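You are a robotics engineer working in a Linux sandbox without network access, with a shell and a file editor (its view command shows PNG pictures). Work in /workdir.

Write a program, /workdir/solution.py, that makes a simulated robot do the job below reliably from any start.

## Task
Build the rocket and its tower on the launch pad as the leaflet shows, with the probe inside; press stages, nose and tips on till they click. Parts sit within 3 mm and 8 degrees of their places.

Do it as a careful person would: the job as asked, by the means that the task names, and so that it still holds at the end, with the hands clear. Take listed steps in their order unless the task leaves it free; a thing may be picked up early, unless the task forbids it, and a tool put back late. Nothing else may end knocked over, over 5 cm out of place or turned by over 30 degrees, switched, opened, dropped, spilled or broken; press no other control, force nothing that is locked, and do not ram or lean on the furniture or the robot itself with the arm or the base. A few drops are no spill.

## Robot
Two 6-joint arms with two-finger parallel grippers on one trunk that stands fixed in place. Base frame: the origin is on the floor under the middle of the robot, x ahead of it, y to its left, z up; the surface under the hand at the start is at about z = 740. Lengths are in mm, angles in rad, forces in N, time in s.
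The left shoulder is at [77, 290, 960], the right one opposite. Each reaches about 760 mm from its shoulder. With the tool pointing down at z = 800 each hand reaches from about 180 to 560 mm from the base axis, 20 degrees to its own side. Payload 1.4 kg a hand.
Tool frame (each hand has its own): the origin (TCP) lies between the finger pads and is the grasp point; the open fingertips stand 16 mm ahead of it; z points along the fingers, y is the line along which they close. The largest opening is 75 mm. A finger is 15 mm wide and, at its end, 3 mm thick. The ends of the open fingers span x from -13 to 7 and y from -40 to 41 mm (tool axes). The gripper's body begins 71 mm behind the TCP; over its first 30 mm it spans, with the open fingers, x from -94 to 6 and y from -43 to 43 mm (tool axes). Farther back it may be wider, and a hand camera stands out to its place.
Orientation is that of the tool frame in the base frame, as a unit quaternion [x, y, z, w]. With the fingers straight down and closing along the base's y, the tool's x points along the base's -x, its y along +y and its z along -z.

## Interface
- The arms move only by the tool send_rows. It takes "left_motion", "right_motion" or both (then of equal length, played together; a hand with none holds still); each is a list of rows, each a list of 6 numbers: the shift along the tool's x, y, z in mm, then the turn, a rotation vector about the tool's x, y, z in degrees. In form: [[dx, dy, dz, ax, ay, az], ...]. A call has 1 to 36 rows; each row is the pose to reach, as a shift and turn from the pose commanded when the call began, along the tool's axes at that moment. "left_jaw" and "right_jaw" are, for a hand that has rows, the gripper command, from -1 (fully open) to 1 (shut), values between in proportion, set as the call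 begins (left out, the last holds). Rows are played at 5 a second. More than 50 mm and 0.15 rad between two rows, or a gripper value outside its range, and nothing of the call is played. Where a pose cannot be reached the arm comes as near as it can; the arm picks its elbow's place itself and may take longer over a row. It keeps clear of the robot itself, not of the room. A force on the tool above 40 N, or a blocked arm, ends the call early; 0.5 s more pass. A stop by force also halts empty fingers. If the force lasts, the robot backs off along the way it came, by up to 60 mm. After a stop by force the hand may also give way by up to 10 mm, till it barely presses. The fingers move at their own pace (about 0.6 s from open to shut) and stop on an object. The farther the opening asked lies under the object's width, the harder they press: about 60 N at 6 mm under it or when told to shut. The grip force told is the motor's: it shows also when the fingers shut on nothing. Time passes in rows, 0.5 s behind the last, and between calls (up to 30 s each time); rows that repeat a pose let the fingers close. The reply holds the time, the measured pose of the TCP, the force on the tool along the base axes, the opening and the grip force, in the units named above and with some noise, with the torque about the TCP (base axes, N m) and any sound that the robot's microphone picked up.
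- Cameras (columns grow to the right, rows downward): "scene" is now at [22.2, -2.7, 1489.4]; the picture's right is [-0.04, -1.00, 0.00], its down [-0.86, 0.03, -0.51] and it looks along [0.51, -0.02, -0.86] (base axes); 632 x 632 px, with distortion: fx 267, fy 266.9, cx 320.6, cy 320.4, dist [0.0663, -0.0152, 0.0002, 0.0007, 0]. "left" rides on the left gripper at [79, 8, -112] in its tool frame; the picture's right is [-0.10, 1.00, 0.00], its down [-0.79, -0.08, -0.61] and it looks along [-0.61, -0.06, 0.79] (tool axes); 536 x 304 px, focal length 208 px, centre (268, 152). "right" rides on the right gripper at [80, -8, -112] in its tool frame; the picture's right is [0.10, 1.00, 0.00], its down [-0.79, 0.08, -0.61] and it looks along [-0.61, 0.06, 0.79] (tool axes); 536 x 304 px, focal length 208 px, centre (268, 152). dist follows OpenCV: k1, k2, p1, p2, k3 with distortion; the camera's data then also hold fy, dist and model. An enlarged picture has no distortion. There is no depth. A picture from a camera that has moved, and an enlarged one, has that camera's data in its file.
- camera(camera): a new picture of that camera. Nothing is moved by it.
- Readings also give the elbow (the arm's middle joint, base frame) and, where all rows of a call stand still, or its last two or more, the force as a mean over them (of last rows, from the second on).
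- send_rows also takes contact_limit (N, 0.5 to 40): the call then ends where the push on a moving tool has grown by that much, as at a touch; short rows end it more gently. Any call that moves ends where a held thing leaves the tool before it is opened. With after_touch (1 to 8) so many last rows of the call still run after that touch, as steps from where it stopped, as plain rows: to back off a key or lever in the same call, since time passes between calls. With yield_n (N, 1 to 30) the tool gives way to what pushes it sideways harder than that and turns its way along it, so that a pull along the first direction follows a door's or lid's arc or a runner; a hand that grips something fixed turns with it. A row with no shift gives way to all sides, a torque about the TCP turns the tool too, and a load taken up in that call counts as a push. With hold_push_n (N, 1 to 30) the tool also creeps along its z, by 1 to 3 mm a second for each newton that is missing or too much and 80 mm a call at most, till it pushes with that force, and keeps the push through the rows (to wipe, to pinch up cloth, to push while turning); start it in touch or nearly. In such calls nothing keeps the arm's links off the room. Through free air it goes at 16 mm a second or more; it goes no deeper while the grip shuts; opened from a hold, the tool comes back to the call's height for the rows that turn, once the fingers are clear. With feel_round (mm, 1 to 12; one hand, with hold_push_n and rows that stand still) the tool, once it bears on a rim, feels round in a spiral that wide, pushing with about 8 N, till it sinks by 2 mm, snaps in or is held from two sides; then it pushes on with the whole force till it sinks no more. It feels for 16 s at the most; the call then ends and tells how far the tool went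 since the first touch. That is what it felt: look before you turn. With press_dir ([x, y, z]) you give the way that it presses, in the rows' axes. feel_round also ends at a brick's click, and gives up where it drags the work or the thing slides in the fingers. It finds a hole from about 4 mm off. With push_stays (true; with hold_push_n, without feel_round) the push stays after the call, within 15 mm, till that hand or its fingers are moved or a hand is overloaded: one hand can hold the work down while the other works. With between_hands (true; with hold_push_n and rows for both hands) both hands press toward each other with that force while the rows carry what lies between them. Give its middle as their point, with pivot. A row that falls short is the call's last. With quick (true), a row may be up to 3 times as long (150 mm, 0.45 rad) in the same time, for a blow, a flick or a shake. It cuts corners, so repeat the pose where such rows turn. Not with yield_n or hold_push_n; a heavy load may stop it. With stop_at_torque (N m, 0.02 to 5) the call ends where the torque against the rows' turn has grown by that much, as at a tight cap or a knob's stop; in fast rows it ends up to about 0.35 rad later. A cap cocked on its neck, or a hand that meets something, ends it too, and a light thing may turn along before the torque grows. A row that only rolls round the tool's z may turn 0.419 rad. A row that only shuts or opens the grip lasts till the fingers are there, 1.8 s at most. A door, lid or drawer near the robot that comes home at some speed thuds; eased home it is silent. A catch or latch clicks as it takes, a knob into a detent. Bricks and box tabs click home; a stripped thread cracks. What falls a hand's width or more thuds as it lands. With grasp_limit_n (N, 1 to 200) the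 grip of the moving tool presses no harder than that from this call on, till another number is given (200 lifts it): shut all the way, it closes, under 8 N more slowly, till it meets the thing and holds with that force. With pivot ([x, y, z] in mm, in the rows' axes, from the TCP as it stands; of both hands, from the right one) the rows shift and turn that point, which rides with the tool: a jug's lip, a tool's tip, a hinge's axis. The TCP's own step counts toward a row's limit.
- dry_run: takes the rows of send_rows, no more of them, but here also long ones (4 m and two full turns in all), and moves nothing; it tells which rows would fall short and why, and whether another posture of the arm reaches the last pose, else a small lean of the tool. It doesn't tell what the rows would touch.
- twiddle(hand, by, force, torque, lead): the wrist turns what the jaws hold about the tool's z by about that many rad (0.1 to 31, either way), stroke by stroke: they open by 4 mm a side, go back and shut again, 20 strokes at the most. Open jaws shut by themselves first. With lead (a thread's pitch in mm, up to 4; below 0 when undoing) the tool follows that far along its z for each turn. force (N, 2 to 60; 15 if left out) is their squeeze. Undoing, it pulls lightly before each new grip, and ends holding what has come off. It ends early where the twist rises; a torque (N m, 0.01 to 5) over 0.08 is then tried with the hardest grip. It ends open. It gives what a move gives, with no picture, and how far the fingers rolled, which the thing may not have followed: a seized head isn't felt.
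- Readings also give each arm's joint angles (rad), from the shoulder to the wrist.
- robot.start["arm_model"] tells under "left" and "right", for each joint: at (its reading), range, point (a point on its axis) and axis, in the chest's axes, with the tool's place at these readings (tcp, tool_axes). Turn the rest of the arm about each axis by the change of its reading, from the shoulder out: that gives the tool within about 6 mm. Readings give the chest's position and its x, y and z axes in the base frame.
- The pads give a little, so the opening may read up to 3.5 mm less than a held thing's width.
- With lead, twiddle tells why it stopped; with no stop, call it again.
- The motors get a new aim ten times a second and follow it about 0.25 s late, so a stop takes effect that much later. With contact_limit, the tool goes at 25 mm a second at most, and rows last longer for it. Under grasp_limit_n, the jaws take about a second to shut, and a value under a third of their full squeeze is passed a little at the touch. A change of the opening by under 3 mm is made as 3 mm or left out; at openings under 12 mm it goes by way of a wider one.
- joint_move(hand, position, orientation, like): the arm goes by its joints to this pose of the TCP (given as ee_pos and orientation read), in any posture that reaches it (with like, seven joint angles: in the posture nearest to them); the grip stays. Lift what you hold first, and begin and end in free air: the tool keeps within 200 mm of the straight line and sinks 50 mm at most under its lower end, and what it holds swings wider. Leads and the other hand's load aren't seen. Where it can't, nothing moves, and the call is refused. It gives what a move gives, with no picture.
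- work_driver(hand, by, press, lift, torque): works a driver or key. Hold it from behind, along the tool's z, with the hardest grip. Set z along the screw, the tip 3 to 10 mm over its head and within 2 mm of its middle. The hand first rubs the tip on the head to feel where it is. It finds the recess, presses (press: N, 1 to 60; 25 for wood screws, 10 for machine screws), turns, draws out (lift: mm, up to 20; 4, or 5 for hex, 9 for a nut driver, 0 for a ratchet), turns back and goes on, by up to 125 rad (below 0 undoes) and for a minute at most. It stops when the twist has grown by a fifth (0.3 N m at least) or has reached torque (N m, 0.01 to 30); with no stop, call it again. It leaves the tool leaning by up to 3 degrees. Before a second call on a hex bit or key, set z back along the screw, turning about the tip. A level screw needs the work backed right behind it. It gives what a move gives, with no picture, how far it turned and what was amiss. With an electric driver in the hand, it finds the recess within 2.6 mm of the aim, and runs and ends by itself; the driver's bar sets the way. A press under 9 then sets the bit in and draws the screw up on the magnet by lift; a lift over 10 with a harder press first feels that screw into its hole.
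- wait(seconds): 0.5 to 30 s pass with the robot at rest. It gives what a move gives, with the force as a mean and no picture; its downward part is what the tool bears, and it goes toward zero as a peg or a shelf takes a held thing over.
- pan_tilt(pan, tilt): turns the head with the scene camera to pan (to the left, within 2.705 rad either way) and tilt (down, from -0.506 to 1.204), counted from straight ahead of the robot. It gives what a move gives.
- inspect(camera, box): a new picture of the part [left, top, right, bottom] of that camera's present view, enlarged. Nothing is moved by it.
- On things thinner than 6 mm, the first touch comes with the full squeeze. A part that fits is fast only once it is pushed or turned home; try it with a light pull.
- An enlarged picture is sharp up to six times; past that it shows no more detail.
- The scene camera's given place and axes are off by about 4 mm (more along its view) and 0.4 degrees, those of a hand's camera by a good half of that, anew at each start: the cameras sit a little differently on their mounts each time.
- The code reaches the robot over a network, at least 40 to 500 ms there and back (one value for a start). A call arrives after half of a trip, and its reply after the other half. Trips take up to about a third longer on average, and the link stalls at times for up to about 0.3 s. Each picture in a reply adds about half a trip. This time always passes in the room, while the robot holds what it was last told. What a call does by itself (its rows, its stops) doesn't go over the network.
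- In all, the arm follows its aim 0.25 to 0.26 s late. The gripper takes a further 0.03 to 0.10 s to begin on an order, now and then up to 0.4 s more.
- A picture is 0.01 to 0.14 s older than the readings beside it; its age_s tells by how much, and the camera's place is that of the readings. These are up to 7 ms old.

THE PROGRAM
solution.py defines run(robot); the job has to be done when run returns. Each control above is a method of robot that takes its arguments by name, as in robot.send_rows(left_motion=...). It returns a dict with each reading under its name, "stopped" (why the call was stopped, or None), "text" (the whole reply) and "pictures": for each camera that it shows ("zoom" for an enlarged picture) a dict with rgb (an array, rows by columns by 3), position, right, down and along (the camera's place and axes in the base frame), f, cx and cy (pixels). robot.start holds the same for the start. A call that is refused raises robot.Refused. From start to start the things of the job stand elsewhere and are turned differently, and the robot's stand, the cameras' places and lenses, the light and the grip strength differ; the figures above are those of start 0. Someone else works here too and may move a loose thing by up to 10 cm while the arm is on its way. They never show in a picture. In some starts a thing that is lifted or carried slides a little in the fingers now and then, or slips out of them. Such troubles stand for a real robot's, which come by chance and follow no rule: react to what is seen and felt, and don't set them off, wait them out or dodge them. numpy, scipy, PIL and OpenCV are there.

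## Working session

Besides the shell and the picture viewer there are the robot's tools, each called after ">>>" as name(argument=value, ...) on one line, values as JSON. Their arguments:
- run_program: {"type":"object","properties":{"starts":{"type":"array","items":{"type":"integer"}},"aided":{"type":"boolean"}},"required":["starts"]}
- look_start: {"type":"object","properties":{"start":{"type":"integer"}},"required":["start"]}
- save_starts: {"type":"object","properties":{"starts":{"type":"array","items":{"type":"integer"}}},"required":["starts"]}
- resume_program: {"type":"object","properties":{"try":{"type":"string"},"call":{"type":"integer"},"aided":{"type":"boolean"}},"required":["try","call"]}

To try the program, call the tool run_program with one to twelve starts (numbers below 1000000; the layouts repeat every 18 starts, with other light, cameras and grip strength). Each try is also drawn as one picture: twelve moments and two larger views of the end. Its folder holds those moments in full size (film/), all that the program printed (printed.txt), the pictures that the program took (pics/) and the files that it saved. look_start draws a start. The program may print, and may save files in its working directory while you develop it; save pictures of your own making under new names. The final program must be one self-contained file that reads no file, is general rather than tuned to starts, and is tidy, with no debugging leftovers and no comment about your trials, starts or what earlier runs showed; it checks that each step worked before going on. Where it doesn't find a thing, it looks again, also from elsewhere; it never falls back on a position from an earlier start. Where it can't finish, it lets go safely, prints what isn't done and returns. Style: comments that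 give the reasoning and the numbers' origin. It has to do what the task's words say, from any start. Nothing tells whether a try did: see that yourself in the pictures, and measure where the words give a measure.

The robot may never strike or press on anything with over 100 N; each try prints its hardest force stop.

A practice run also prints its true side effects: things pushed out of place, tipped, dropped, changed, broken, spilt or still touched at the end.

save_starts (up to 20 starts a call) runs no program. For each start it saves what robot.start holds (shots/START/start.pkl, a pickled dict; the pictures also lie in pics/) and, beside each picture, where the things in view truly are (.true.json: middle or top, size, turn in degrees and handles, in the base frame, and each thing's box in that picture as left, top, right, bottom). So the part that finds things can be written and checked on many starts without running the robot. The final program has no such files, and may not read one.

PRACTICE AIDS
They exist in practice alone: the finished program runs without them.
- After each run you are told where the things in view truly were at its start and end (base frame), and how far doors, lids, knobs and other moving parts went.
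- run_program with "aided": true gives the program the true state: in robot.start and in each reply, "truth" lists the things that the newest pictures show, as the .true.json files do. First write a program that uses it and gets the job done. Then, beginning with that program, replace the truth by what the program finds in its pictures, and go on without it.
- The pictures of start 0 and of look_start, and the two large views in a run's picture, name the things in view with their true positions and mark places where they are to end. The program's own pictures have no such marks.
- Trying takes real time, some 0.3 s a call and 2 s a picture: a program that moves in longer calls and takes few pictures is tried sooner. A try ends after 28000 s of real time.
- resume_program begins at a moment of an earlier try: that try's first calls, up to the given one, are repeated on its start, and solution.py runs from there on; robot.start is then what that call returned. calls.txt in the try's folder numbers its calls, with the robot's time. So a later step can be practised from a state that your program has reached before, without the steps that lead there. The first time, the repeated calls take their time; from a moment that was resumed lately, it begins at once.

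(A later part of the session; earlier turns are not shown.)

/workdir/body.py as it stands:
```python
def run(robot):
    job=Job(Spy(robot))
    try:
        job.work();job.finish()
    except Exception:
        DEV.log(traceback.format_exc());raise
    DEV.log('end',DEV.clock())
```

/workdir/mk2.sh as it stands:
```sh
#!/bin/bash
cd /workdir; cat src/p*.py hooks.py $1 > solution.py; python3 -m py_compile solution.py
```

>>> resume_program(try="031_start41", call=726, aided=true)

```text
start 41: the program ran to its end; ended at 1318 s after 47 calls; force stops 0; side effects: none; picture: runs/035_start41/film.png
truly, at the start (base frame, mm): rocket tail middle [683.0, -109.0, 774.0], turned 178.0 degrees; rocket fin middle [381.0, -34.0, 766.0], turned 0.0 degrees; rocket fin middle [381.0, -70.0, 766.0], turned 0.0 degrees; rocket fin middle [381.0, -106.0, 766.0], turned 0.0 degrees; rocket fin middle [381.0, -142.0, 766.0], turned 0.0 degrees; space probe middle [452.0, 137.0, 755.0], turned -102.0 degrees; side booster middle [430.0, -370.0, 777.0], turned -134.0 degrees; side booster middle [411.0, -434.0, 777.0], turned 132.0 degrees; side booster middle [647.0, -247.0, 777.0], turned -112.0 degrees; launch tower middle [631.0, 95.0, 817.0], turned -73.0 degrees; tower arm middle [495.0, -320.0, 746.0], turned -7.0 degrees; lower tank middle [568.0, 262.0, 767.0], turned 72.0 degrees; tapered collar middle [555.0, 60.0, 755.0], turned 1.0 degrees; upper tank middle [458.0, 57.0, 759.0], turned 10.0 degrees; nose cone middle [398.0, 223.0, 758.0], turned -156.0 degrees; booster tip middle [409.0, -253.0, 754.0], turned -68.0 degrees
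truly, at the end (base frame, mm): rocket tail middle [560.0, -119.0, 787.0], turned 180.0 degrees; rocket fin middle [560.0, -83.0, 791.0], turned 90.0 degrees; rocket fin middle [524.0, -119.0, 791.0], turned 180.0 degrees; rocket fin middle [560.0, -155.0, 791.0], turned -90.0 degrees; side booster middle [593.0, -86.0, 790.0], turned -59.0 degrees; side booster middle [594.0, -152.0, 790.0], turned 141.0 degrees; side booster middle [527.0, -152.0, 790.0], turned 33.0 degrees; side booster middle [527.0, -85.0, 790.0], turned -135.0 degrees; launch tower middle [560.0, -29.0, 830.0], turned -90.0 degrees; tower arm middle [561.0, -57.0, 898.0], turned -90.0 degrees; lower tank middle [560.0, -119.0, 840.0], turned 40.0 degrees; tapered collar middle [560.0, -119.0, 874.0], turned 23.0 degrees; upper tank middle [560.0, -119.0, 899.0], turned -34.0 degrees; nose cone middle [560.0, -119.0, 939.0], turned 142.0 degrees; booster tip middle [527.0, -152.0, 833.0], turned 35.0 degrees; booster tip middle [594.0, -153.0, 834.0], turned 84.0 degrees
The rocket and its tower are built.
```

```bash
cd /workdir; tail -32 runs/035_start41/log.txt | grep -v "pic err" | cut -c1-260; ./mk2.sh body.py
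```

```text
    slid [-1.29  3.89  1.41] [-1.46  0.24  1.11] F [0.3, 0.2, 1.5]
    slid tower arm 0.48 0.66 [0.14 0.6  0.58 0.09 0.36 0.67]
      pic 10 tower:40/0.80/0.9 towem:138/0.66/0.5
    left [0.08 0.32 1.72] [0.16 3.55 0.54] F [5.5, -2.3, 0.0]
    travel 73 [ 32  71 108 143 174 174 174 174 174 174 174 174 174 174 174 174 174 174 174 174 174 174 174 174 174 174 174 174 174 174 174 174 174 174 174 164 128]
      pic orient 1422 0.85 [ 0.   -0.   -0.    0.04 -0.01 -0.09]
      pic 11 padd:310/0.63/0.2 finn:27/0.46/0.0 finn:59/0.91/0.2 finn:42/1.00/0.1 taill:176/0.96/0.2 boosr:80/0.82/0.1 boosr:36/0.80/0.1 boosr:101/0.82/0.1 boosr:105/0.80/0.2 tipp:21/0.89/0.0 tipp:23/0.99/0.1 tipp:24/0.96/0.1 tipp:30/1.00/0.1 lowek:150/0.91/0.
== last look: tower off 4.34 [([560.0, -31.0, 830.0], 2), ([561.0, -61.0, 898.0], 6)] [ 567.8  -127.12  740.1 ]
== straighten right 8.47 [ 0.97  0.   -0.26]
    travel 81 [129 129 129 128 129 129 131 133 137 140 144 149 154 159 165 171 174 174 174 174 174 174 174 174 164 146 127 109  92  78  71  73  81  84  94 111  83  65  42  32  25]
      pic orient 626 0.8 [-0.07 -0.03  0.06  0.17  0.09  0.54]
      pic 12 padd:71/0.51/0.3 finn:40/0.92/0.3 finn:41/0.47/0.1 taill:51/0.88/0.2 boosr:25/0.92/0.1 boosr:79/0.84/0.2 boosr:54/0.81/0.1 tipp:26/0.85/0.2 tipp:12/0.75/0.0 lowek:77/0.90/0.2 collr:34/1.00/0.2 uppek:28/1.00/0.1 tower:56/0.81/0.3 towem:22/0.90/0.1
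   hand at [-50.81   1.56  97.42]
      pic orient 418 0.79 [-0.04 -0.02  0.05 -0.03 -0.07  0.46]
      pic 13 finn:29/1.00/0.4 finn:25/0.29/0.2 taill:32/0.93/0.5 boosr:35/0.89/0.1 boosr:56/0.86/0.2 boosr:27/0.89/0.1 tipp:25/0.82/0.2 lowek:63/0.92/0.4 collr:32/0.94/0.2 uppek:15/0.87/0.0 tower:50/0.69/0.6
   hand at [-5.62 -0.32 97.79]
      pic orient 426 0.83 [-0.01  0.01  0.02  0.01 -0.06  0.17]
      pic 14 finn:30/0.93/0.3 finn:25/0.36/0.1 taill:32/0.97/0.3 boosr:38/0.84/0.0 boosr:56/0.70/0.2 boosr:25/0.88/0.2 tipp:26/0.78/0.2 lowek:63/0.90/0.2 collr:32/0.94/0.3 uppek:15/0.87/0.1 tower:50/0.96/0.4 towem:12/1.00/0.1
   hand at [-5.9   0.77 97.68]
   hand at [ -2.75  15.76 100.09]
   hand at [ -5.19   5.95 101.66]
    travel 80 [ 29  33  56  76  99 105  91  83  81  74  75  84  99 117 135 154 172 174 174 174 174 174 174 174 174 169 163 157 151 146 142 138 135 132 129 128 127 128 128 128]
      pic orient 1432 0.86 [ 0.   -0.   -0.    0.02 -0.01 -0.08]
      pic 15 padd:316/0.67/0.2 finn:28/0.41/0.0 finn:59/0.91/0.2 finn:42/1.00/0.1 taill:174/0.95/0.2 boosr:80/0.84/0.1 boosr:36/0.77/0.1 boosr:101/0.80/0.1 boosr:105/0.82/0.2 tipp:21/0.89/0.0 tipp:23/0.99/0.1 tipp:24/0.96/0.1 tipp:30/1.00/0.1 lowek:150/0.91/0.
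== last look: tower off 1.25 [([560.0, -29.0, 830.0], 0), ([561.0, -57.0, 898.0], 5)] [ 567.76 -127.07  740.1 ]
end 98
```

>>> run_program(starts=[54,55,57,58,59,60,65,66], aided=true)

```text
start 54: the program ran to its end; ended at 1836 s after 907 calls; force stops 0; side effects: none; picture: runs/036_start54/film.png
truly, at the start (base frame, mm): rocket tail middle [321.0, 264.0, 774.0], turned -50.0 degrees; rocket fin middle [381.0, 17.0, 766.0], turned -15.0 degrees; rocket fin middle [372.0, -18.0, 766.0], turned -15.0 degrees; rocket fin middle [363.0, -53.0, 766.0], turned -15.0 degrees; rocket fin middle [354.0, -88.0, 766.0], turned -15.0 degrees; space probe middle [571.0, 192.0, 755.0], turned 36.0 degrees; side booster middle [638.0, -51.0, 777.0], turned 109.0 degrees; side booster middle [394.0, -323.0, 777.0], turned -126.0 degrees; side booster middle [360.0, -242.0, 777.0], turned 161.0 degrees; side booster middle [346.0, -148.0, 777.0], turned -145.0 degrees; launch tower middle [558.0, 149.0, 817.0], turned -85.0 degrees; tower arm middle [683.0, 4.0, 746.0], turned 11.0 degrees; lower tank middle [483.0, 416.0, 767.0], turned 57.0 degrees; tapered collar middle [440.0, 100.0, 755.0], turned -103.0 degrees; upper tank middle [342.0, 87.0, 759.0], turned -152.0 degrees; nose cone middle [682.0, 130.0, 758.0], turned -60.0 degrees
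truly, at the end (base frame, mm): rocket tail middle [510.0, -69.0, 787.0], turned -1.0 degrees; rocket fin middle [474.0, -68.0, 791.0], turned 179.0 degrees; rocket fin middle [510.0, -33.0, 791.0], turned 89.0 degrees; rocket fin middle [547.0, -70.0, 791.0], turned -1.0 degrees; rocket fin middle [509.0, -105.0, 791.0], turned -91.0 degrees; side booster middle [544.0, -36.0, 790.0], turned 127.0 degrees; side booster middle [544.0, -102.0, 790.0], turned 128.0 degrees; side booster middle [477.0, -102.0, 790.0], turned 119.0 degrees; side booster middle [477.0, -35.0, 790.0], turned -134.0 degrees; launch tower middle [510.0, 21.0, 830.0], turned -91.0 degrees; tower arm middle [510.0, -6.0, 898.0], turned -91.0 degrees; lower tank middle [510.0, -69.0, 840.0], turned -33.0 degrees; tapered collar middle [510.0, -69.0, 874.0], turned -92.0 degrees; upper tank middle [510.0, -69.0, 899.0], turned 178.0 degrees; nose cone middle [510.0, -69.0, 939.0], turned 137.0 degrees; booster tip middle [477.0, -36.0, 833.0], turned 155.0 degrees
Setback: the tail has slid in the fingers
Setback: the tip has slipped out
Setback: the tip is not in the hand
The rocket and its tower are built.

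start 55: the program ran to its end; ended at 1362 s after 767 calls; force stops 0; side effects: none; picture: runs/036_start55/film.png
truly, at the start (base frame, mm): rocket tail middle [572.0, 213.0, 774.0], turned 104.0 degrees; rocket fin middle [257.0, -30.0, 766.0], turned 3.0 degrees; rocket fin middle [259.0, -66.0, 766.0], turned 3.0 degrees; rocket fin middle [261.0, -102.0, 766.0], turned 3.0 degrees; rocket fin middle [262.0, -138.0, 766.0], turned 3.0 degrees; space probe middle [321.0, 286.0, 755.0], turned 7.0 degrees; side booster middle [591.0, 21.0, 777.0], turned 64.0 degrees; side booster middle [365.0, -322.0, 777.0], turned -29.0 degrees; side booster middle [465.0, -183.0, 777.0], turned 54.0 degrees; side booster middle [349.0, -235.0, 777.0], turned 104.0 degrees; launch tower middle [389.0, 141.0, 817.0], turned -123.0 degrees; tower arm middle [500.0, -271.0, 746.0], turned -80.0 degrees; lower tank middle [323.0, 206.0, 767.0], turned -141.0 degrees; tapered collar middle [483.0, 237.0, 755.0], turned 127.0 degrees; upper tank middle [367.0, 403.0, 759.0], turned -17.0 degrees; nose cone middle [579.0, -71.0, 758.0], turned -125.0 degrees
truly, at the end (base frame, mm): rocket tail middle [460.0, -69.0, 787.0], turned 90.0 degrees; rocket fin middle [424.0, -69.0, 791.0], turned 180.0 degrees; rocket fin middle [460.0, -106.0, 791.0], turned -90.0 degrees; rocket fin middle [460.0, -33.0, 791.0], turned 90.0 degrees; rocket fin middle [496.0, -70.0, 791.0], turned 0.0 degrees; side booster middle [427.0, -102.0, 790.0], turned 105.0 degrees; side booster middle [494.0, -102.0, 790.0], turned -141.0 degrees; side booster middle [494.0, -36.0, 790.0], turned 73.0 degrees; side booster middle [427.0, -36.0, 790.0], turned -29.0 degrees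; launch tower middle [460.0, 21.0, 830.0], turned -180.0 degrees; tower arm middle [460.0, -6.0, 898.0], turned -90.0 degrees; lower tank middle [460.0, -69.0, 840.0], turned 155.0 degrees; tapered collar middle [460.0, -69.0, 874.0], turned 43.0 degrees; upper tank middle [460.0, -69.0, 899.0], turned -31.0 degrees; nose cone middle [460.0, -69.0, 939.0], turned -116.0 degrees; booster tip middle [494.0, -36.0, 833.0], turned -115.0 degrees
The rocket and its tower are built.

start 57: the program ran to its end; ended at 1372 s after 777 calls; force stops 0; side effects: none; picture: runs/036_start57/film.png
truly, at the start (base frame, mm): rocket tail middle [393.0, 367.0, 774.0], turned 170.0 degrees; rocket fin middle [359.0, -21.0, 766.0], turned 9.0 degrees; rocket fin middle [365.0, -56.0, 766.0], turned 9.0 degrees; rocket fin middle [370.0, -92.0, 766.0], turned 9.0 degrees; rocket fin middle [376.0, -128.0, 766.0], turned 9.0 degrees; space probe middle [414.0, 128.0, 755.0], turned 142.0 degrees; side booster middle [428.0, -266.0, 777.0], turned 51.0 degrees; side booster middle [621.0, -9.0, 777.0], turned -119.0 degrees; side booster middle [357.0, -266.0, 777.0], turned 15.0 degrees; side booster middle [394.0, -332.0, 777.0], turned 106.0 degrees; launch tower middle [607.0, 119.0, 817.0], turned -114.0 degrees; tower arm middle [543.0, -222.0, 746.0], turned -34.0 degrees; lower tank middle [576.0, 392.0, 767.0], turned -126.0 degrees; tapered collar middle [320.0, 121.0, 755.0], turned -90.0 degrees; upper tank middle [628.0, 179.0, 759.0], turned 27.0 degrees; nose cone middle [507.0, 156.0, 758.0], turned -142.0 degrees
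truly, at the end (base frame, mm): rocket tail middle [510.0, -69.0, 787.0], turned -180.0 degrees; rocket fin middle [547.0, -70.0, 791.0], turned 0.0 degrees; rocket fin middle [510.0, -33.0, 791.0], turned 90.0 degrees; rocket fin middle [474.0, -70.0, 791.0], turned -180.0 degrees; rocket fin middle [510.0, -106.0, 791.0], turned -90.0 degrees; side booster middle [543.0, -36.0, 790.0], turned 155.0 degrees; side booster middle [477.0, -102.0, 790.0], turned -77.0 degrees; side booster middle [477.0, -36.0, 790.0], turned 52.0 degrees; side booster middle [543.0, -102.0, 790.0], turned 4.0 degrees; launch tower middle [510.0, 21.0, 830.0], turned -89.0 degrees; tower arm middle [510.0, -7.0, 898.0], turned -89.0 degrees; lower tank middle [510.0, -69.0, 840.0], turned 146.0 degrees; tapered collar middle [510.0, -69.0, 874.0], turned -119.0 degrees; upper tank middle [510.0, -69.0, 899.0], turned 26.0 degrees; nose cone middle [510.0, -69.0, 939.0], turned -153.0 degrees; booster tip middle [477.0, -102.0, 833.0], turned -59.0 degrees
Setback: the lower tank does not come over its seat
The rocket and its tower are built.

start 58: the program ran to its end; ended at 1246 s after 784 calls; force stops 1, the hardest at 40 N; side effects: none; picture: runs/036_start58/film.png
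truly, at the start (base frame, mm): rocket tail middle [303.0, 76.0, 774.0], turned 105.0 degrees; rocket fin middle [211.0, -80.0, 766.0], turned 8.0 degrees; rocket fin middle [217.0, -116.0, 766.0], turned 8.0 degrees; rocket fin middle [222.0, -152.0, 766.0], turned 8.0 degrees; rocket fin middle [227.0, -187.0, 766.0], turned 8.0 degrees; space probe middle [498.0, 254.0, 755.0], turned 124.0 degrees; side booster middle [301.0, -201.0, 777.0], turned 129.0 degrees; side booster middle [476.0, -265.0, 777.0], turned 67.0 degrees; side booster middle [403.0, -586.0, 777.0], turned -76.0 degrees; side booster middle [242.0, -372.0, 777.0], turned 133.0 degrees; launch tower middle [482.0, 74.0, 817.0], turned -118.0 degrees; tower arm middle [401.0, -269.0, 746.0], turned 139.0 degrees; lower tank middle [378.0, 111.0, 767.0], turned 15.0 degrees; tapered collar middle [301.0, 284.0, 755.0], turned 54.0 degrees; upper tank middle [290.0, 156.0, 759.0], turned 176.0 degrees; nose cone middle [295.0, -11.0, 758.0], turned -58.0 degrees
truly, at the end (base frame, mm): rocket tail middle [410.0, -119.0, 787.0], turned 91.0 degrees; rocket fin middle [410.0, -83.0, 791.0], turned 91.0 degrees; rocket fin middle [410.0, -155.0, 791.0], turned -89.0 degrees; rocket fin middle [374.0, -119.0, 791.0], turned -179.0 degrees; side booster middle [377.0, -86.0, 790.0], turned 148.0 degrees; side booster middle [444.0, -152.0, 790.0], turned 24.0 degrees; side booster middle [443.0, -86.0, 790.0], turned 5.0 degrees; side booster middle [377.0, -152.0, 790.0], turned -70.0 degrees; launch tower middle [410.0, -29.0, 830.0], turned 179.0 degrees; tower arm middle [410.0, -56.0, 898.0], turned -91.0 degrees; lower tank middle [410.0, -119.0, 839.0], turned 49.0 degrees; tapered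 collar middle [410.0, -119.0, 874.0], turned 73.0 degrees; upper tank middle [410.0, -119.0, 899.0], turned -173.0 degrees; nose cone middle [410.0, -119.0, 939.0], turned 65.0 degrees; booster tip middle [443.0, -86.0, 834.0], turned 13.0 degrees; booster tip middle [443.0, -152.0, 833.0], turned -55.0 degrees
Setback: the fin is not where it was
Setback: the fin is not between the fingers
Setback: the fin is not between the fingers
Setback: the probe is not where it was
The rocket and its tower are built.

start 59: the program ran to its end; ended at 1310 s after 809 calls; force stops 0; side effects: none; picture: runs/036_start59/film.png
truly, at the start (base frame, mm): rocket tail middle [683.0, -109.0, 774.0], turned 178.0 degrees; rocket fin middle [381.0, -34.0, 766.0], turned 0.0 degrees; rocket fin middle [381.0, -70.0, 766.0], turned 0.0 degrees; rocket fin middle [381.0, -106.0, 766.0], turned 0.0 degrees; rocket fin middle [381.0, -142.0, 766.0], turned 0.0 degrees; space probe middle [452.0, 137.0, 755.0], turned -102.0 degrees; side booster middle [430.0, -370.0, 777.0], turned -134.0 degrees; side booster middle [411.0, -434.0, 777.0], turned 132.0 degrees; side booster middle [698.0, -396.0, 777.0], turned -3.0 degrees; side booster middle [647.0, -247.0, 777.0], turned -112.0 degrees; launch tower middle [631.0, 95.0, 817.0], turned -73.0 degrees; tower arm middle [495.0, -320.0, 746.0], turned -7.0 degrees; lower tank middle [568.0, 262.0, 767.0], turned 72.0 degrees; tapered collar middle [555.0, 60.0, 755.0], turned 1.0 degrees; upper tank middle [458.0, 57.0, 759.0], turned 10.0 degrees; nose cone middle [398.0, 223.0, 758.0], turned -156.0 degrees
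truly, at the end (base frame, mm): rocket tail middle [560.0, -119.0, 787.0], turned -180.0 degrees; rocket fin middle [560.0, -83.0, 791.0], turned 90.0 degrees; rocket fin middle [524.0, -119.0, 791.0], turned -180.0 degrees; rocket fin middle [561.0, -156.0, 791.0], turned -90.0 degrees; side booster middle [593.0, -86.0, 790.0], turned -57.0 degrees; side booster middle [593.0, -152.0, 790.0], turned 138.0 degrees; side booster middle [527.0, -152.0, 790.0], turned 27.0 degrees; side booster middle [527.0, -86.0, 790.0], turned -143.0 degrees; launch tower middle [560.0, -29.0, 830.0], turned -90.0 degrees; tower arm middle [561.0, -56.0, 898.0], turned -90.0 degrees; lower tank middle [560.0, -119.0, 839.0], turned 41.0 degrees; tapered collar middle [560.0, -119.0, 873.0], turned 15.0 degrees; upper tank middle [560.0, -119.0, 899.0], turned -32.0 degrees; nose cone middle [560.0, -119.0, 939.0], turned 142.0 degrees; booster tip middle [527.0, -86.0, 833.0], turned -29.0 degrees; booster tip middle [593.0, -152.0, 833.0], turned 90.0 degrees
Setback: the tip is not where it was
The rocket and its tower are built.

start 60: the program ran to its end; ended at 1388 s after 820 calls; force stops 0; side effects: none; picture: runs/036_start60/film.png
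truly, at the start (base frame, mm): rocket tail middle [433.0, 404.0, 774.0], turned 124.0 degrees; rocket fin middle [347.0, 230.0, 766.0], turned -3.0 degrees; rocket fin middle [345.0, 194.0, 766.0], turned -3.0 degrees; rocket fin middle [343.0, 159.0, 766.0], turned -3.0 degrees; rocket fin middle [341.0, 123.0, 766.0], turned -3.0 degrees; space probe middle [547.0, 204.0, 755.0], turned 62.0 degrees; side booster middle [505.0, -444.0, 777.0], turned 55.0 degrees; side booster middle [357.0, 28.0, 777.0], turned 1.0 degrees; side booster middle [343.0, -53.0, 777.0], turned 28.0 degrees; side booster middle [418.0, -283.0, 777.0], turned -77.0 degrees; launch tower middle [665.0, 153.0, 817.0], turned -54.0 degrees; tower arm middle [536.0, -160.0, 746.0], turned -71.0 degrees; lower tank middle [648.0, 222.0, 767.0], turned 23.0 degrees; tapered collar middle [320.0, 344.0, 755.0], turned 86.0 degrees; upper tank middle [439.0, 211.0, 759.0], turned 88.0 degrees; nose cone middle [668.0, -1.0, 758.0], turned -21.0 degrees
truly, at the end (base frame, mm): rocket tail middle [510.0, 31.0, 787.0], turned 0.0 degrees; rocket fin middle [474.0, 30.0, 791.0], turned -180.0 degrees; rocket fin middle [510.0, 67.0, 791.0], turned 90.0 degrees; rocket fin middle [510.0, -5.0, 791.0], turned -90.0 degrees; rocket fin middle [546.0, 32.0, 791.0], turned 0.0 degrees; side booster middle [477.0, 64.0, 790.0], turned 63.0 degrees; side booster middle [543.0, -2.0, 790.0], turned 11.0 degrees; side booster middle [544.0, 64.0, 790.0], turned 120.0 degrees; side booster middle [477.0, -2.0, 790.0], turned -29.0 degrees; launch tower middle [510.0, 121.0, 830.0], turned -1.0 degrees; tower arm middle [509.0, 93.0, 898.0], turned -91.0 degrees; lower tank middle [510.0, 31.0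, 840.0], turned -18.0 degrees; tapered collar middle [510.0, 31.0, 874.0], turned -46.0 degrees; upper tank middle [510.0, 31.0, 899.0], turned 88.0 degrees; nose cone middle [510.0, 31.0, 939.0], turned -174.0 degrees; booster tip middle [544.0, 64.0, 833.0], turned -103.0 degrees
Setback: the tail is not where it was
The rocket and its tower are built.

start 65: the program ran to its end; ended at 1965 s after 868 calls; force stops 1, the hardest at 40 N; side effects: none; picture: runs/036_start65/film.png
truly, at the start (base frame, mm): rocket tail middle [341.0, 137.0, 774.0], turned -121.0 degrees; rocket fin middle [361.0, -20.0, 766.0], turned 14.0 degrees; rocket fin middle [370.0, -55.0, 766.0], turned 14.0 degrees; rocket fin middle [379.0, -90.0, 766.0], turned 14.0 degrees; rocket fin middle [388.0, -125.0, 766.0], turned 14.0 degrees; space probe middle [626.0, 148.0, 755.0], turned 153.0 degrees; side booster middle [471.0, -394.0, 777.0], turned -119.0 degrees; side booster middle [359.0, -316.0, 777.0], turned -101.0 degrees; side booster middle [679.0, 21.0, 777.0], turned 73.0 degrees; side booster middle [550.0, -323.0, 777.0], turned 125.0 degrees; launch tower middle [656.0, 204.0, 817.0], turned -111.0 degrees; tower arm middle [632.0, -181.0, 746.0], turned -66.0 degrees; lower tank middle [521.0, 370.0, 767.0], turned 17.0 degrees; tapered collar middle [464.0, 137.0, 755.0], turned -81.0 degrees; upper tank middle [462.0, 282.0, 759.0], turned -66.0 degrees; nose cone middle [651.0, 301.0, 758.0], turned -35.0 degrees
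truly, at the end (base frame, mm): rocket tail middle [560.0, -19.0, 787.0], turned -176.0 degrees; rocket fin middle [557.0, 17.0, 792.0], turned 97.0 degrees; rocket fin middle [596.0, -16.0, 791.0], turned 4.0 degrees; rocket fin middle [563.0, -55.0, 791.0], turned -86.0 degrees; rocket fin middle [524.0, -21.0, 791.0], turned -176.0 degrees; space probe middle [626.0, 148.0, 755.0], turned 153.0 degrees; side booster middle [593.0, -52.0, 790.0], turned -140.0 degrees; side booster middle [527.0, 14.0, 790.0], turned -39.0 degrees; side booster middle [527.0, -52.0, 790.0], turned 119.0 degrees; side booster middle [732.0, 137.0, 752.0], turned -167.0 degrees; launch tower middle [656.0, 204.0, 817.0], turned -111.0 degrees; tower arm middle [632.0, -181.0, 746.0], turned -66.0 degrees; lower tank middle [521.0, 370.0, 767.0], turned 17.0 degrees; tapered collar middle [464.0, 137.0, 755.0], turned -81.0 degrees; upper tank middle [462.0, 282.0, 759.0], turned -66.0 degrees; nose cone middle [651.0, 301.0, 758.0], turned -35.0 degrees
Setback: the left arm was stopped on its way
Setback: the booster is not where it was
Setback: no way is found to fit the booster
Setback: no way is found to fit the booster
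Setback: no way is found to fit the booster
Setback: the right arm did not get where it was sent
Setback: the right arm was stopped on its way
Setback: the right arm did not get where it was sent
Not done: booster, tip, tip, tip, tip, lower tank, collar, upper tank, probe, nose, tower, tower arm

start 66: the program ran to its end; ended at 1565 s after 765 calls; force stops 0; side effects: none; picture: runs/036_start66/film.png
truly, at the start (base frame, mm): rocket tail middle [637.0, 117.0, 774.0], turned 80.0 degrees; rocket fin middle [348.0, 7.0, 766.0], turned 6.0 degrees; rocket fin middle [352.0, -29.0, 766.0], turned 6.0 degrees; rocket fin middle [355.0, -65.0, 766.0], turned 6.0 degrees; rocket fin middle [359.0, -101.0, 766.0], turned 6.0 degrees; space probe middle [409.0, 367.0, 755.0], turned 20.0 degrees; side booster middle [346.0, -160.0, 777.0], turned 129.0 degrees; side booster middle [503.0, -166.0, 777.0], turned -40.0 degrees; side booster middle [531.0, -348.0, 777.0], turned -43.0 degrees; side booster middle [589.0, -137.0, 777.0], turned 147.0 degrees; launch tower middle [524.0, 153.0, 817.0], turned -126.0 degrees; tower arm middle [521.0, -467.0, 746.0], turned -176.0 degrees; lower tank middle [354.0, 122.0, 767.0], turned 65.0 degrees; tapered collar middle [402.0, 232.0, 755.0], turned 18.0 degrees; upper tank middle [339.0, 370.0, 759.0], turned -114.0 degrees; nose cone middle [560.0, 381.0, 758.0], turned -117.0 degrees
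truly, at the end (base frame, mm): rocket tail middle [510.0, -19.0, 787.0], turned 89.0 degrees; rocket fin middle [510.0, 17.0, 791.0], turned 89.0 degrees; rocket fin middle [474.0, -18.0, 791.0], turned 179.0 degrees; rocket fin middle [509.0, -55.0, 791.0], turned -91.0 degrees; side booster middle [544.0, -52.0, 790.0], turned 148.0 degrees; side booster middle [477.0, 14.0, 790.0], turned -72.0 degrees; side booster middle [543.0, 14.0, 790.0], turned 8.0 degrees; side booster middle [477.0, -52.0, 790.0], turned 166.0 degrees; launch tower middle [510.0, 71.0, 830.0], turned -90.0 degrees; tower arm middle [510.0, 44.0, 898.0], turned -90.0 degrees; lower tank middle [510.0, -19.0, 840.0], turned 15.0 degrees; tapered collar middle [510.0, -19.0, 874.0], turned -62.0 degrees; upper tank middle [510.0, -19.0, 899.0], turned -84.0 degrees; nose cone middle [510.0, -19.0, 939.0], turned -155.0 degrees; booster tip middle [476.0, 15.0, 834.0], turned -131.0 degrees; booster tip middle [544.0, -52.0, 833.0], turned -67.0 degrees
The rocket and its tower are built.
```

```bash
cd /workdir; n=$(grep -n "SETBACK" runs/036_start65/log.txt | head -1 | cut -d: -f1); sed -n $((n-12)),$((n+60))p runs/036_start65/log.txt | grep -v "pic orient"| cut -c1-210; grep "== last look" runs/036_*/log.txt | cut -c1-150; grep "last look doubts" runs/036_*/log.txt
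```

```text
    press 20 [-20.09  20.17 -44.41] [ 4.14  5.77 -0.31] F [-5.1, 3.3, 13.6]
    press 24 [-20.3   19.06 -45.72] [ 3.98  5.91 -0.52] F [-5.9, 3.1, 17.9]
    press 28 [-21.05  19.6  -46.85] [ 4.01  6.07 -0.59] F [-4.3, 4.0, 22.9]
    !! stopped in row 7 (left hand): the arm was blocked (hand on something outside); the commanded pose is now the measured one
    press 33 [-15.4   15.96 -44.77] [ 3.2   5.   -0.55] F [4.6, -2.0, 2.3]
    !! stopped in row 4 (left hand): the arm was blocked (hand on something outside); the commanded pose is now the measured one
    press 38 [-13.73  14.48 -45.18] [ 2.76  4.39 -0.64] F [5.8, -3.3, 3.7]
    !! stopped in row 4 (left hand): the arm was blocked; the commanded pose is now the measured one
    press 43 [ -6.63  31.   -69.54] [3.7  4.61 1.36] F [6.0, -1.9, 3.8]
      pic 157 boosr:26/0.01/0.1
    travel 22 [ 10  44  70  86 104 123 142 162 150 110  73]
    !! stopped in row 19 (left hand): the arm was blocked; the commanded pose is now the measured one
!! SETBACK the left arm was stopped on its way
      pic 158 padd:54/0.96/0.6 finn:32/0.41/0.1 finn:25/0.39/0.0 finn:26/0.64/0.1 finn:43/0.32/0.1 taill:187/0.58/0.6 boosr:88/0.73/0.3 boosr:72/0.98/0.3 boosr:56/0.02/0.0 boosr:86/0.66/0.2 tipp:27/0.19/0.1 tip
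      pic err tower arm [ -0.79 -11.64   0.24] tilt 0.0 0
    travel 68 [168 146 123 107  98 101 108 120 138 161 174 174 174 174 174 174 174 174 174 174 174 174 174 174 174 174 174 174 174 174 174 174 174 146]
    travel 81 [146 174 174 174 174 174 174 174 174 174 174 174 174 174 174 174 174 174 174 174 174 174 174 174 174 174 174 174 174 174 174 168 150 138 130 113  91  70  57  58  24]
      pic 159 padd:129/0.96/0.9 finn:53/0.32/0.2 finn:29/0.62/0.1 finn:47/0.22/0.0 taill:240/0.53/0.5 boosr:116/0.91/0.2 boosr:55/0.92/0.1 boosr:55/0.07/0.8 boosr:138/0.82/0.1 tipp:37/0.19/0.9 tipp:20/0.70/0.1 
      pic err tower arm [ -0.74 -11.56   0.24] tilt 0.0 0
      pic 160 padd:102/0.93/1.0 boosr:129/0.11/0.1
    travel 81 [ 40  71  90  98 114 135 151 153 163 174 174 174 174 174 174 174 174 174 174 174 174 174 174 174 174 174 174 174 174 174 174 174 174 174 174 174 174 174 174 164 128]
    travel 71 [147 174 174 174 174 174 174 174 174 174 174 174 174 174 174 174 174 174 174 174 174 174 174 174 165 143 126 115 107 105 115 115  97  88  52  25]
      pic 161 padd:119/0.96/0.5 finn:66/0.29/0.1 finn:29/0.66/0.2 finn:50/0.25/0.0 taill:238/0.53/0.6 boosr:124/0.84/0.5 boosr:55/0.92/0.1 boosr:57/0.21/1.0 boosr:143/0.83/1.0 tipp:37/0.30/1.3 tipp:16/0.94/0.3 
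      pic err tower arm [ -0.78 -11.58   0.24] tilt 0.0 0
      pic 162 padd:82/0.35/0.4 boosr:116/0.09/1.7
    travel 71 [ 33  63  84  98 120 104 100 107 115 130 150 174 174 174 174 174 174 174 174 174 174 174 174 174 174 174 174 174 174 174 174 174 174 174 164 128]
    travel 75 [146 174 174 174 174 174 174 174 174 174 174 174 174 174 174 174 174 174 174 174 174 174 174 174 174 174 174 174 168 138 113  95  91  92  87  64  52  29]
      pic 163 padd:46/0.75/0.5 finn:30/0.13/0.1 finn:15/0.08/0.0 taill:62/0.76/0.6 boosr:78/0.99/0.0 boosr:58/0.10/0.5 tipp:40/0.15/2.2 probe:48/0.91/0.3 nosee:68/0.83/0.4 tower:92/0.84/0.3
      pic 164 padd:55/0.64/0.5 boosr:114/0.04/0.5
    travel 75 [ 39  55  73  94  92  91 101 123 151 174 174 174 174 174 174 174 174 174 174 174 174 174 174 174 174 174 174 174 174 174 174 174 174 174 174 174 164 128]
    travel 69 [146 174 174 174 174 174 174 174 174 174 174 174 174 174 174 174 174 174 174 174 174 174 174 174 169 148 131 120 111 110 119 137 159 174 156]
      pic 165 padd:28/1.00/0.6 finn:34/0.10/0.1 finn:25/0.36/0.1 finn:18/0.44/0.2 finn:50/0.36/0.1 taill:260/0.57/0.6 boosr:67/0.84/0.2 boosr:66/0.98/0.3 boosr:66/0.04/0.1 boosr:109/0.78/0.5 tipp:41/0.32/0.6 ti
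      pic err tower arm [ -0.78 -11.55   0.24] tilt 0.0 0
      pic 166 boosr:114/0.00/0.0 tipp:79/0.21/2.8
    travel 70 [168 171 146 125 110 104 110 118 131 150 173 174 174 174 174 174 174 174 174 174 174 174 174 174 174 174 174 174 174 174 174 174 174 174 146]
    travel 71 [147 174 174 174 174 174 174 174 174 174 174 174 174 174 174 174 174 174 174 174 174 174 174 174 174 174 174 174 174 166 159 158 161 159 161 155]
      pic 167 padd:65/0.65/0.4 finn:17/0.26/0.1 finn:19/0.26/0.1 finn:29/0.74/0.3 taill:184/0.67/0.3 boosr:35/0.98/0.2 boosr:99/0.94/0.3 boosr:48/0.00/0.0 tipp:42/0.10/0.2 probe:49/0.79/0.1 nosee:61/0.79/0.1 to
      pic 168 padd:48/1.00/1.1 boosr:126/0.05/1.2 tipp:77/0.14/2.9
    travel 11 [153 152 152 153 154 152]
      pic 169 padd:48/0.86/0.5 finn:45/0.57/0.1 finn:45/0.45/0.1 taill:152/0.70/0.2 boosr:94/0.85/0.3 boosr:62/0.93/0.1 boosr:39/0.11/0.1 tipp:42/0.14/0.5 lowek:110/0.91/0.3 collr:63/1.00/0.2 uppek:120/0.94/0.1
      pic 170 padd:76/0.75/0.5 boosr:117/0.04/0.4 tipp:79/0.08/0.8
== step 5 pick booster right cost 1.71 lean 38 at [591.   1. 816.] seat short 0 t 1122 call 596
    travel 12 [69 64 55 47 38 31]
      pic 171 padd:71/0.74/0.5 finn:18/0.67/0.2 finn:46/0.52/0.0 finn:45/0.36/0.0 taill:185/0.56/0.3 boosr:96/0.81/0.2 boosr:96/0.92/0.3 boosr:99/0.04/0.1 lowek:114/0.88/0.4 collr:52/0.99/0.4 uppek:107/0.90/0.1
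      pic 172 padd:103/0.65/0.3 boosr:188/0.10/0.3
!! SETBACK the booster is not where it was
    travel 66 [135 148 165 174 174 174 174 174 174 174 174 174 174 174 174 174 174 174 174 174 174 174 174 174 174 174 174 174 174 174 174 174 146]
    travel 69 [146 174 174 174 174 174 174 174 174 174 174 174 174 174 174 174 174 174 174 174 174 174 174 174 160 140 125 109 101 105 121 121 108  70  36]
      pic 173 padd:124/0.99/0.6 finn:44/0.32/0.2 finn:20/0.80/0.0 finn:67/0.29/0.1 taill:243/0.75/0.4 boosr:147/0.83/0.5 boosr:49/0.97/0.1 boosr:159/0.17/0.1 boosr:73/0.94/0.4 tipp:21/1.00/0.1 towem:40/0.72/0.0
      pic err tower arm [ -0.79 -11.61   0.24] tilt 0.0 0
      pic 174 padd:48/0.00/0.0 boosr:284/0.06/0.2
    travel 70 [131 134 112  90  73  68  79  95 112 135 161 174 174 174 174 174 174 174 174 174 174 174 174 174 174 174 174 174 174 174 174 174 174 174 146]
    travel 72 [146 174 174 174 174 174 174 174 174 174 174 174 174 174 174 174 174 174 174 174 174 174 174 174 174 174 174 174 156 129 102  78  61  52  43  37]
      pic 175 padd:160/0.68/0.2 finn:41/0.34/0.1 finn:31/0.28/0.1 finn:28/0.44/0.1 taill:301/0.64/0.4 boosr:120/0.74/0.3 boosr:100/0.87/0.2 boosr:104/0.11/0.4 boosr:82/0.87/0.1 probe:52/0.86/0.2 nosee:73/0.70/0
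      pic err tower arm [ -0.7  -11.96   0.24] tilt 0.0 0
      pic 176 padd:155/0.55/0.5 boosr:205/0.07/0.8
    travel 27 [ 52  86 123 136 124 113 101  90  79  69  59  51  45  39]
      pic 177 padd:73/0.58/0.1 finn:45/0.42/0.0 finn:40/0.50/0.2 taill:101/0.63/0.3 boosr:68/0.76/0.6 boosr:31/0.98/0.3 boosr:111/0.16/1.7 lowek:108/0.84/0.3 collr:43/0.96/0.2 uppek:115/0.90/0.2 probe:50/0.83/0
      pic 178 padd:142/0.52/0.7 boosr:214/0.05/1.6
      pic 179 padd:94/0.72/0.3 finn:45/0.46/0.1 finn:40/0.50/0.0 taill:101/0.62/0.2 boosr:67/0.74/0.3 boosr:30/0.94/0.1 lowek:108/0.85/0.2 collr:42/0.92/0.2 uppek:115/0.89/0.2 probe:50/0.87/0.1 nosee:65/0.84/0.
    travel 74 [105 109  98  89  82  90 108 114 130 154 174 174 174 174 174 174 174 174 174 174 174 174 174 174 174 174 174 174 174 174 174 174 174 174 174 174 146]
      pic 180 padd:94/0.72/0.3 rackk:328/0.91/0.4 finn:45/0.46/0.1 finn:40/0.50/0.0 taill:101/0.62/0.2 boosr:67/0.74/0.3 boosr:30/0.94/0.1 tipp:21/1.00/0.2 tipp:22/1.00/0.0 tipp:22/1.00/0.1 lowek:177/0.80/0.9 c
      pic err tower arm [ -0.61 -11.72   0.24] tilt 0.0 0
runs/036_start54/log.txt:== last look: tower off 2.57 [([510.0, 21.0, 830.0], 0), ([510.0, -6.0, 898.0], 5)] [507.65 -73.09 739.97]
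runs/036_start54/log.txt:== last look: tower off 1.96 [([510.0, 21.0, 830.0], 0), ([510.0, -6.0, 898.0], 5)] [507.67 -73.09 739.96]
runs/036_start55/log.txt:== last look: tower off 0.43 [([460.0, 21.0, 830.0], 0), ([460.0, -6.0, 898.0], 5)] [453.14 -65.77 740.03]
runs/036_start57/log.txt:== last look: tower off 1.49 [([510.0, 21.0, 830.0], 0), ([510.0, -7.0, 898.0], 5)] [508.33 -66.66 740.08]
runs/036_start58/log.txt:== last look: tower off 4.75 [([410.0, -31.0, 830.0], 2), ([409.0, -60.0, 898.0], 6)] [ 402.71 -119.31  739.99]
runs/036_start58/log.txt:== last look: tower off 4.85 [([410.0, -31.0, 830.0], 2), ([409.0, -60.0, 898.0], 6)] [ 402.65 -119.3   739.99]
runs/036_start58/log.txt:== last look: tower off 0.6 [([410.0, -29.0, 830.0], 0), ([410.0, -56.0, 898.0], 5)] [ 402.6  -119.3   739.99]
runs/036_start59/log.txt:== last look: tower off 1.73 [([560.0, -29.0, 830.0], 0), ([561.0, -56.0, 898.0], 5)] [ 568.94 -123.49  740.14]
runs/036_start60/log.txt:== last look: tower off 0.29 [([510.0, 121.0, 830.0], 0), ([509.0, 93.0, 898.0], 5)] [507.34  28.4  739.98]
runs/036_start66/log.txt:== last look: tower off 3.97 [([510.0, 69.0, 830.0], 2), ([510.0, 40.0, 898.0], 6)] [513.13 -19.46 740.09]
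runs/036_start66/log.txt:== last look: tower off 1.87 [([510.0, 71.0, 830.0], 0), ([510.0, 44.0, 898.0], 5)] [513.13 -19.48 740.09]
```

```bash
cd /workdir; n=$(grep -n "SETBACK" runs/036_start65/log.txt | head -1 | cut -d: -f1); sed -n $((n-62)),$((n-12))p runs/036_start65/log.txt | grep -v "pic orient"| cut -c1-210; grep -n "==" runs/036_start65/log.txt | cut -c1-130 | sed -n 9,24p
```

```text
    hover [ 0.12  0.47  0.46 -1.16  1.73] 18.07 False
    hover [ 0.12  0.38 -0.12 -1.29  0.75] 16.12 False
    hover [-0.02  0.15 -0.09 -0.16  0.43] 10.58 False
    hover [ 0.55  1.25 -0.02 -5.17  3.45] 15.9 False
    hover [ 0.32  1.45  0.32 -5.8   2.81] 15.98 False
    hover [ 0.24  0.93  0.05 -3.16  2.2 ] 7.92 False
    hover [ 0.13  1.06  0.26 -2.94  1.4 ] 8.64 False
    hover [ 0.56  1.84  0.27 -7.    3.37] 15.87 False
    hover [ 0.57  1.28 -0.19 -3.64  2.33] 6.75 False
    hover [ 0.56  1.52  0.06 -2.15  1.32] 5.67 False
    hover [ 0.46  1.54  0.19  0.01 -0.06] -0.19 False
    hover [ 1.13  2.81  0.18 -3.13  1.97] 15.82 False
    hover [  1.52   3.88   0.43 -10.85   5.42] 24.87 False
    hover [ 1.39  2.88 -0.03 -9.21  5.18] 16.71 False
    hover [ 0.39  1.54  0.23  0.18 -0.7 ] -5.96 False
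    hover [ 0.66  2.05  0.17  1.39 -0.77] 15.79 False
    landed [19.09 -9.79 15.53] [-2.91 -6.35 -0.04] F [3.1, -0.4, 1.0]
    slide 4 [16.13 -8.02 -6.01] [-1.77 -4.2  -0.17] F [-1.4, -0.4, 2.0]
      pic 147 padd:368/0.67/0.5 finn:89/0.73/0.1 finn:62/0.49/0.1 finn:65/0.43/0.0 taill:481/0.87/0.3 boosr:146/0.84/0.1 boosr:93/0.79/0.2 boosr:80/0.16/0.0 boosr:145/0.76/0.1
      pic 148 padd:36/0.53/0.1 finn:36/0.53/0.4 finn:71/0.19/0.3 taill:289/0.64/0.3 boosr:97/0.08/0.1 boosr:134/0.63/0.2 boosr:227/0.11/0.1 tipp:34/0.97/0.2
    slid [ 11.11  -6.81 -14.53] [-1.15 -3.05 -0.25] F [0.6, -0.2, -0.1]
      pic 149 padd:366/0.63/0.3 finn:89/0.26/0.0 finn:62/0.11/0.0 finn:65/0.37/0.1 taill:464/0.58/0.3 boosr:146/0.84/0.2 boosr:113/0.78/0.2 boosr:22/0.09/0.0 boosr:145/0.74/0.1
      pic 150 finn:41/0.54/0.9 finn:51/0.23/0.0 taill:196/0.33/0.4 boosr:34/0.33/0.0 boosr:126/0.88/0.7 boosr:158/0.04/0.0 tipp:46/0.91/0.2
    hover [-0.41 -0.85 -0.29  2.84 -4.21] -8.09 False
    hover [-0.48 -0.74 -0.21  3.27 -4.65] 2.33 False
    hover [ 0.13 -0.23  1.38  1.71 -0.66] 3.83 False
    hover [ 0.1   0.26  1.69 -0.32 -0.1 ] 4.82 False
      pic 151 padd:369/0.92/0.5 finn:89/0.22/0.0 finn:62/0.13/0.0 finn:65/0.33/0.1 taill:481/0.61/0.5 boosr:146/0.84/0.1 boosr:113/0.82/0.2 boosr:68/0.11/0.0 boosr:146/0.68/0.1
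      pic 152 padd:12/0.00/0.0 finn:30/0.73/0.8 finn:69/0.35/0.4 finn:46/0.27/0.0 taill:340/0.22/0.3 boosr:58/0.85/0.6 boosr:165/0.98/1.4 boosr:197/0.02/0.1 tipp:72/0.91/0.4
    hover [ 0.11  0.36  1.66 -0.63 -0.19] 5.57 True
    hover [ 0.36  0.13  1.23 -0.33  0.13] 5.18 False
      pic 153 padd:370/0.91/0.5 finn:89/0.24/0.0 finn:62/0.13/0.0 finn:65/0.35/0.1 taill:483/0.60/0.4 boosr:146/0.86/0.1 boosr:113/0.83/0.2 boosr:72/0.10/0.0 boosr:146/0.71/0.1
      pic 154 padd:12/0.00/0.0 finn:32/0.62/0.3 finn:69/0.37/0.3 finn:46/0.23/0.0 taill:352/0.21/0.1 boosr:59/0.97/0.3 boosr:166/0.98/0.7 boosr:197/0.03/0.1 tipp:74/0.90/0.3
    hover [ 0.37  0.17  1.27 -0.27  0.51] 5.5 True
    landed [-4.18  1.9  -6.22] [ 0.25  1.13 -1.3 ] F [1.4, -0.3, -0.4]
      pic 155 padd:365/0.85/0.3 finn:89/0.22/0.0 finn:62/0.11/0.0 finn:64/0.35/0.1 taill:454/0.57/0.4 boosr:146/0.82/0.1 boosr:106/0.76/0.2 boosr:18/0.22/0.0 boosr:144/0.71/0.1
      pic 156 finn:36/0.58/0.1 finn:54/0.20/0.1 taill:229/0.34/1.2 boosr:55/0.93/0.2 boosr:148/0.99/0.6 boosr:75/0.03/0.0 tipp:68/0.90/0.3
    slid [-4.33  1.66 -5.96] [ 0.31  1.09 -1.3 ] F [-1.3, 0.8, 1.2]
    press 12 [-19.6   19.81 -42.9 ] [ 4.05  5.69 -0.23] F [0.1, 1.4, 5.6]
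    press 16 [-20.21  20.29 -43.56] [ 4.12  5.74 -0.31] F [-0.8, 0.9, 9.7]
    press 20 [-20.09  20.17 -44.41] [ 4.14  5.77 -0.31] F [-5.1, 3.3, 13.6]
283:== step 3 pick fin right cost 4.79 lean -7 at [389. -90. 776.] seat short 0 t 418 call 190
297:== step 3 deliver fin right cost 3.04 lean -8 at [559. -75. 802.] seat short 0 t 435 call 204
346:== step 4 pick fin right cost 7.46 lean 23 at [ 382. -129.  778.] table short 0.0 t 486 call 237
361:== step 4 deliver fin right cost 6.9 lean 22 at [420.  16. 772.] table short 0.0 t 500 call 249
371:== step 4 pick fin left cost 0.75 lean 37 at [412.  32. 769.] seat short 0 t 518 call 259
386:== step 4 deliver fin left cost 0.42 lean 38 at [508. -26. 800.] seat short 0 t 539 call 273
444:== step 5 pick booster right cost 0.9 lean 38 at [ 540. -331.  803.] seat short 0 t 618 call 318
456:== step 5 deliver booster right cost 0.81 lean 37 at [590.  -1. 817.] seat short 0 t 630 call 328
486:== step 6 pick booster right cost 1.87 lean 38 at [ 458. -403.  803.] seat short 0 t 661 call 346
497:== step 6 deliver booster right cost 1.68 lean 37 at [588. -61. 817.] seat short 0 t 671 call 356
527:== step 7 pick booster right cost 1.13 lean 37 at [ 353. -316.  803.] seat short 0 t 705 call 374
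537:== step 7 deliver booster right cost 0.64 lean 37 at [524.   7. 816.] seat short 0 t 713 call 383
582:== step 8 pick booster left cost 4.49 lean 60 at [677.  14. 801.] seat short 0 t 762 call 410
592:== step 8 deliver booster left cost 1.58 lean 60 at [516. -62. 813.] seat short 0 t 779 call 425
628:== step 9 pick tip left cost 4.46 lean 38 at [434.  56. 761.] seat short 0 t 825 call 449
636:== step 9 deliver tip left cost 3.77 lean 37 at [589.   7. 841.] seat short 0 t 835 call 460
```

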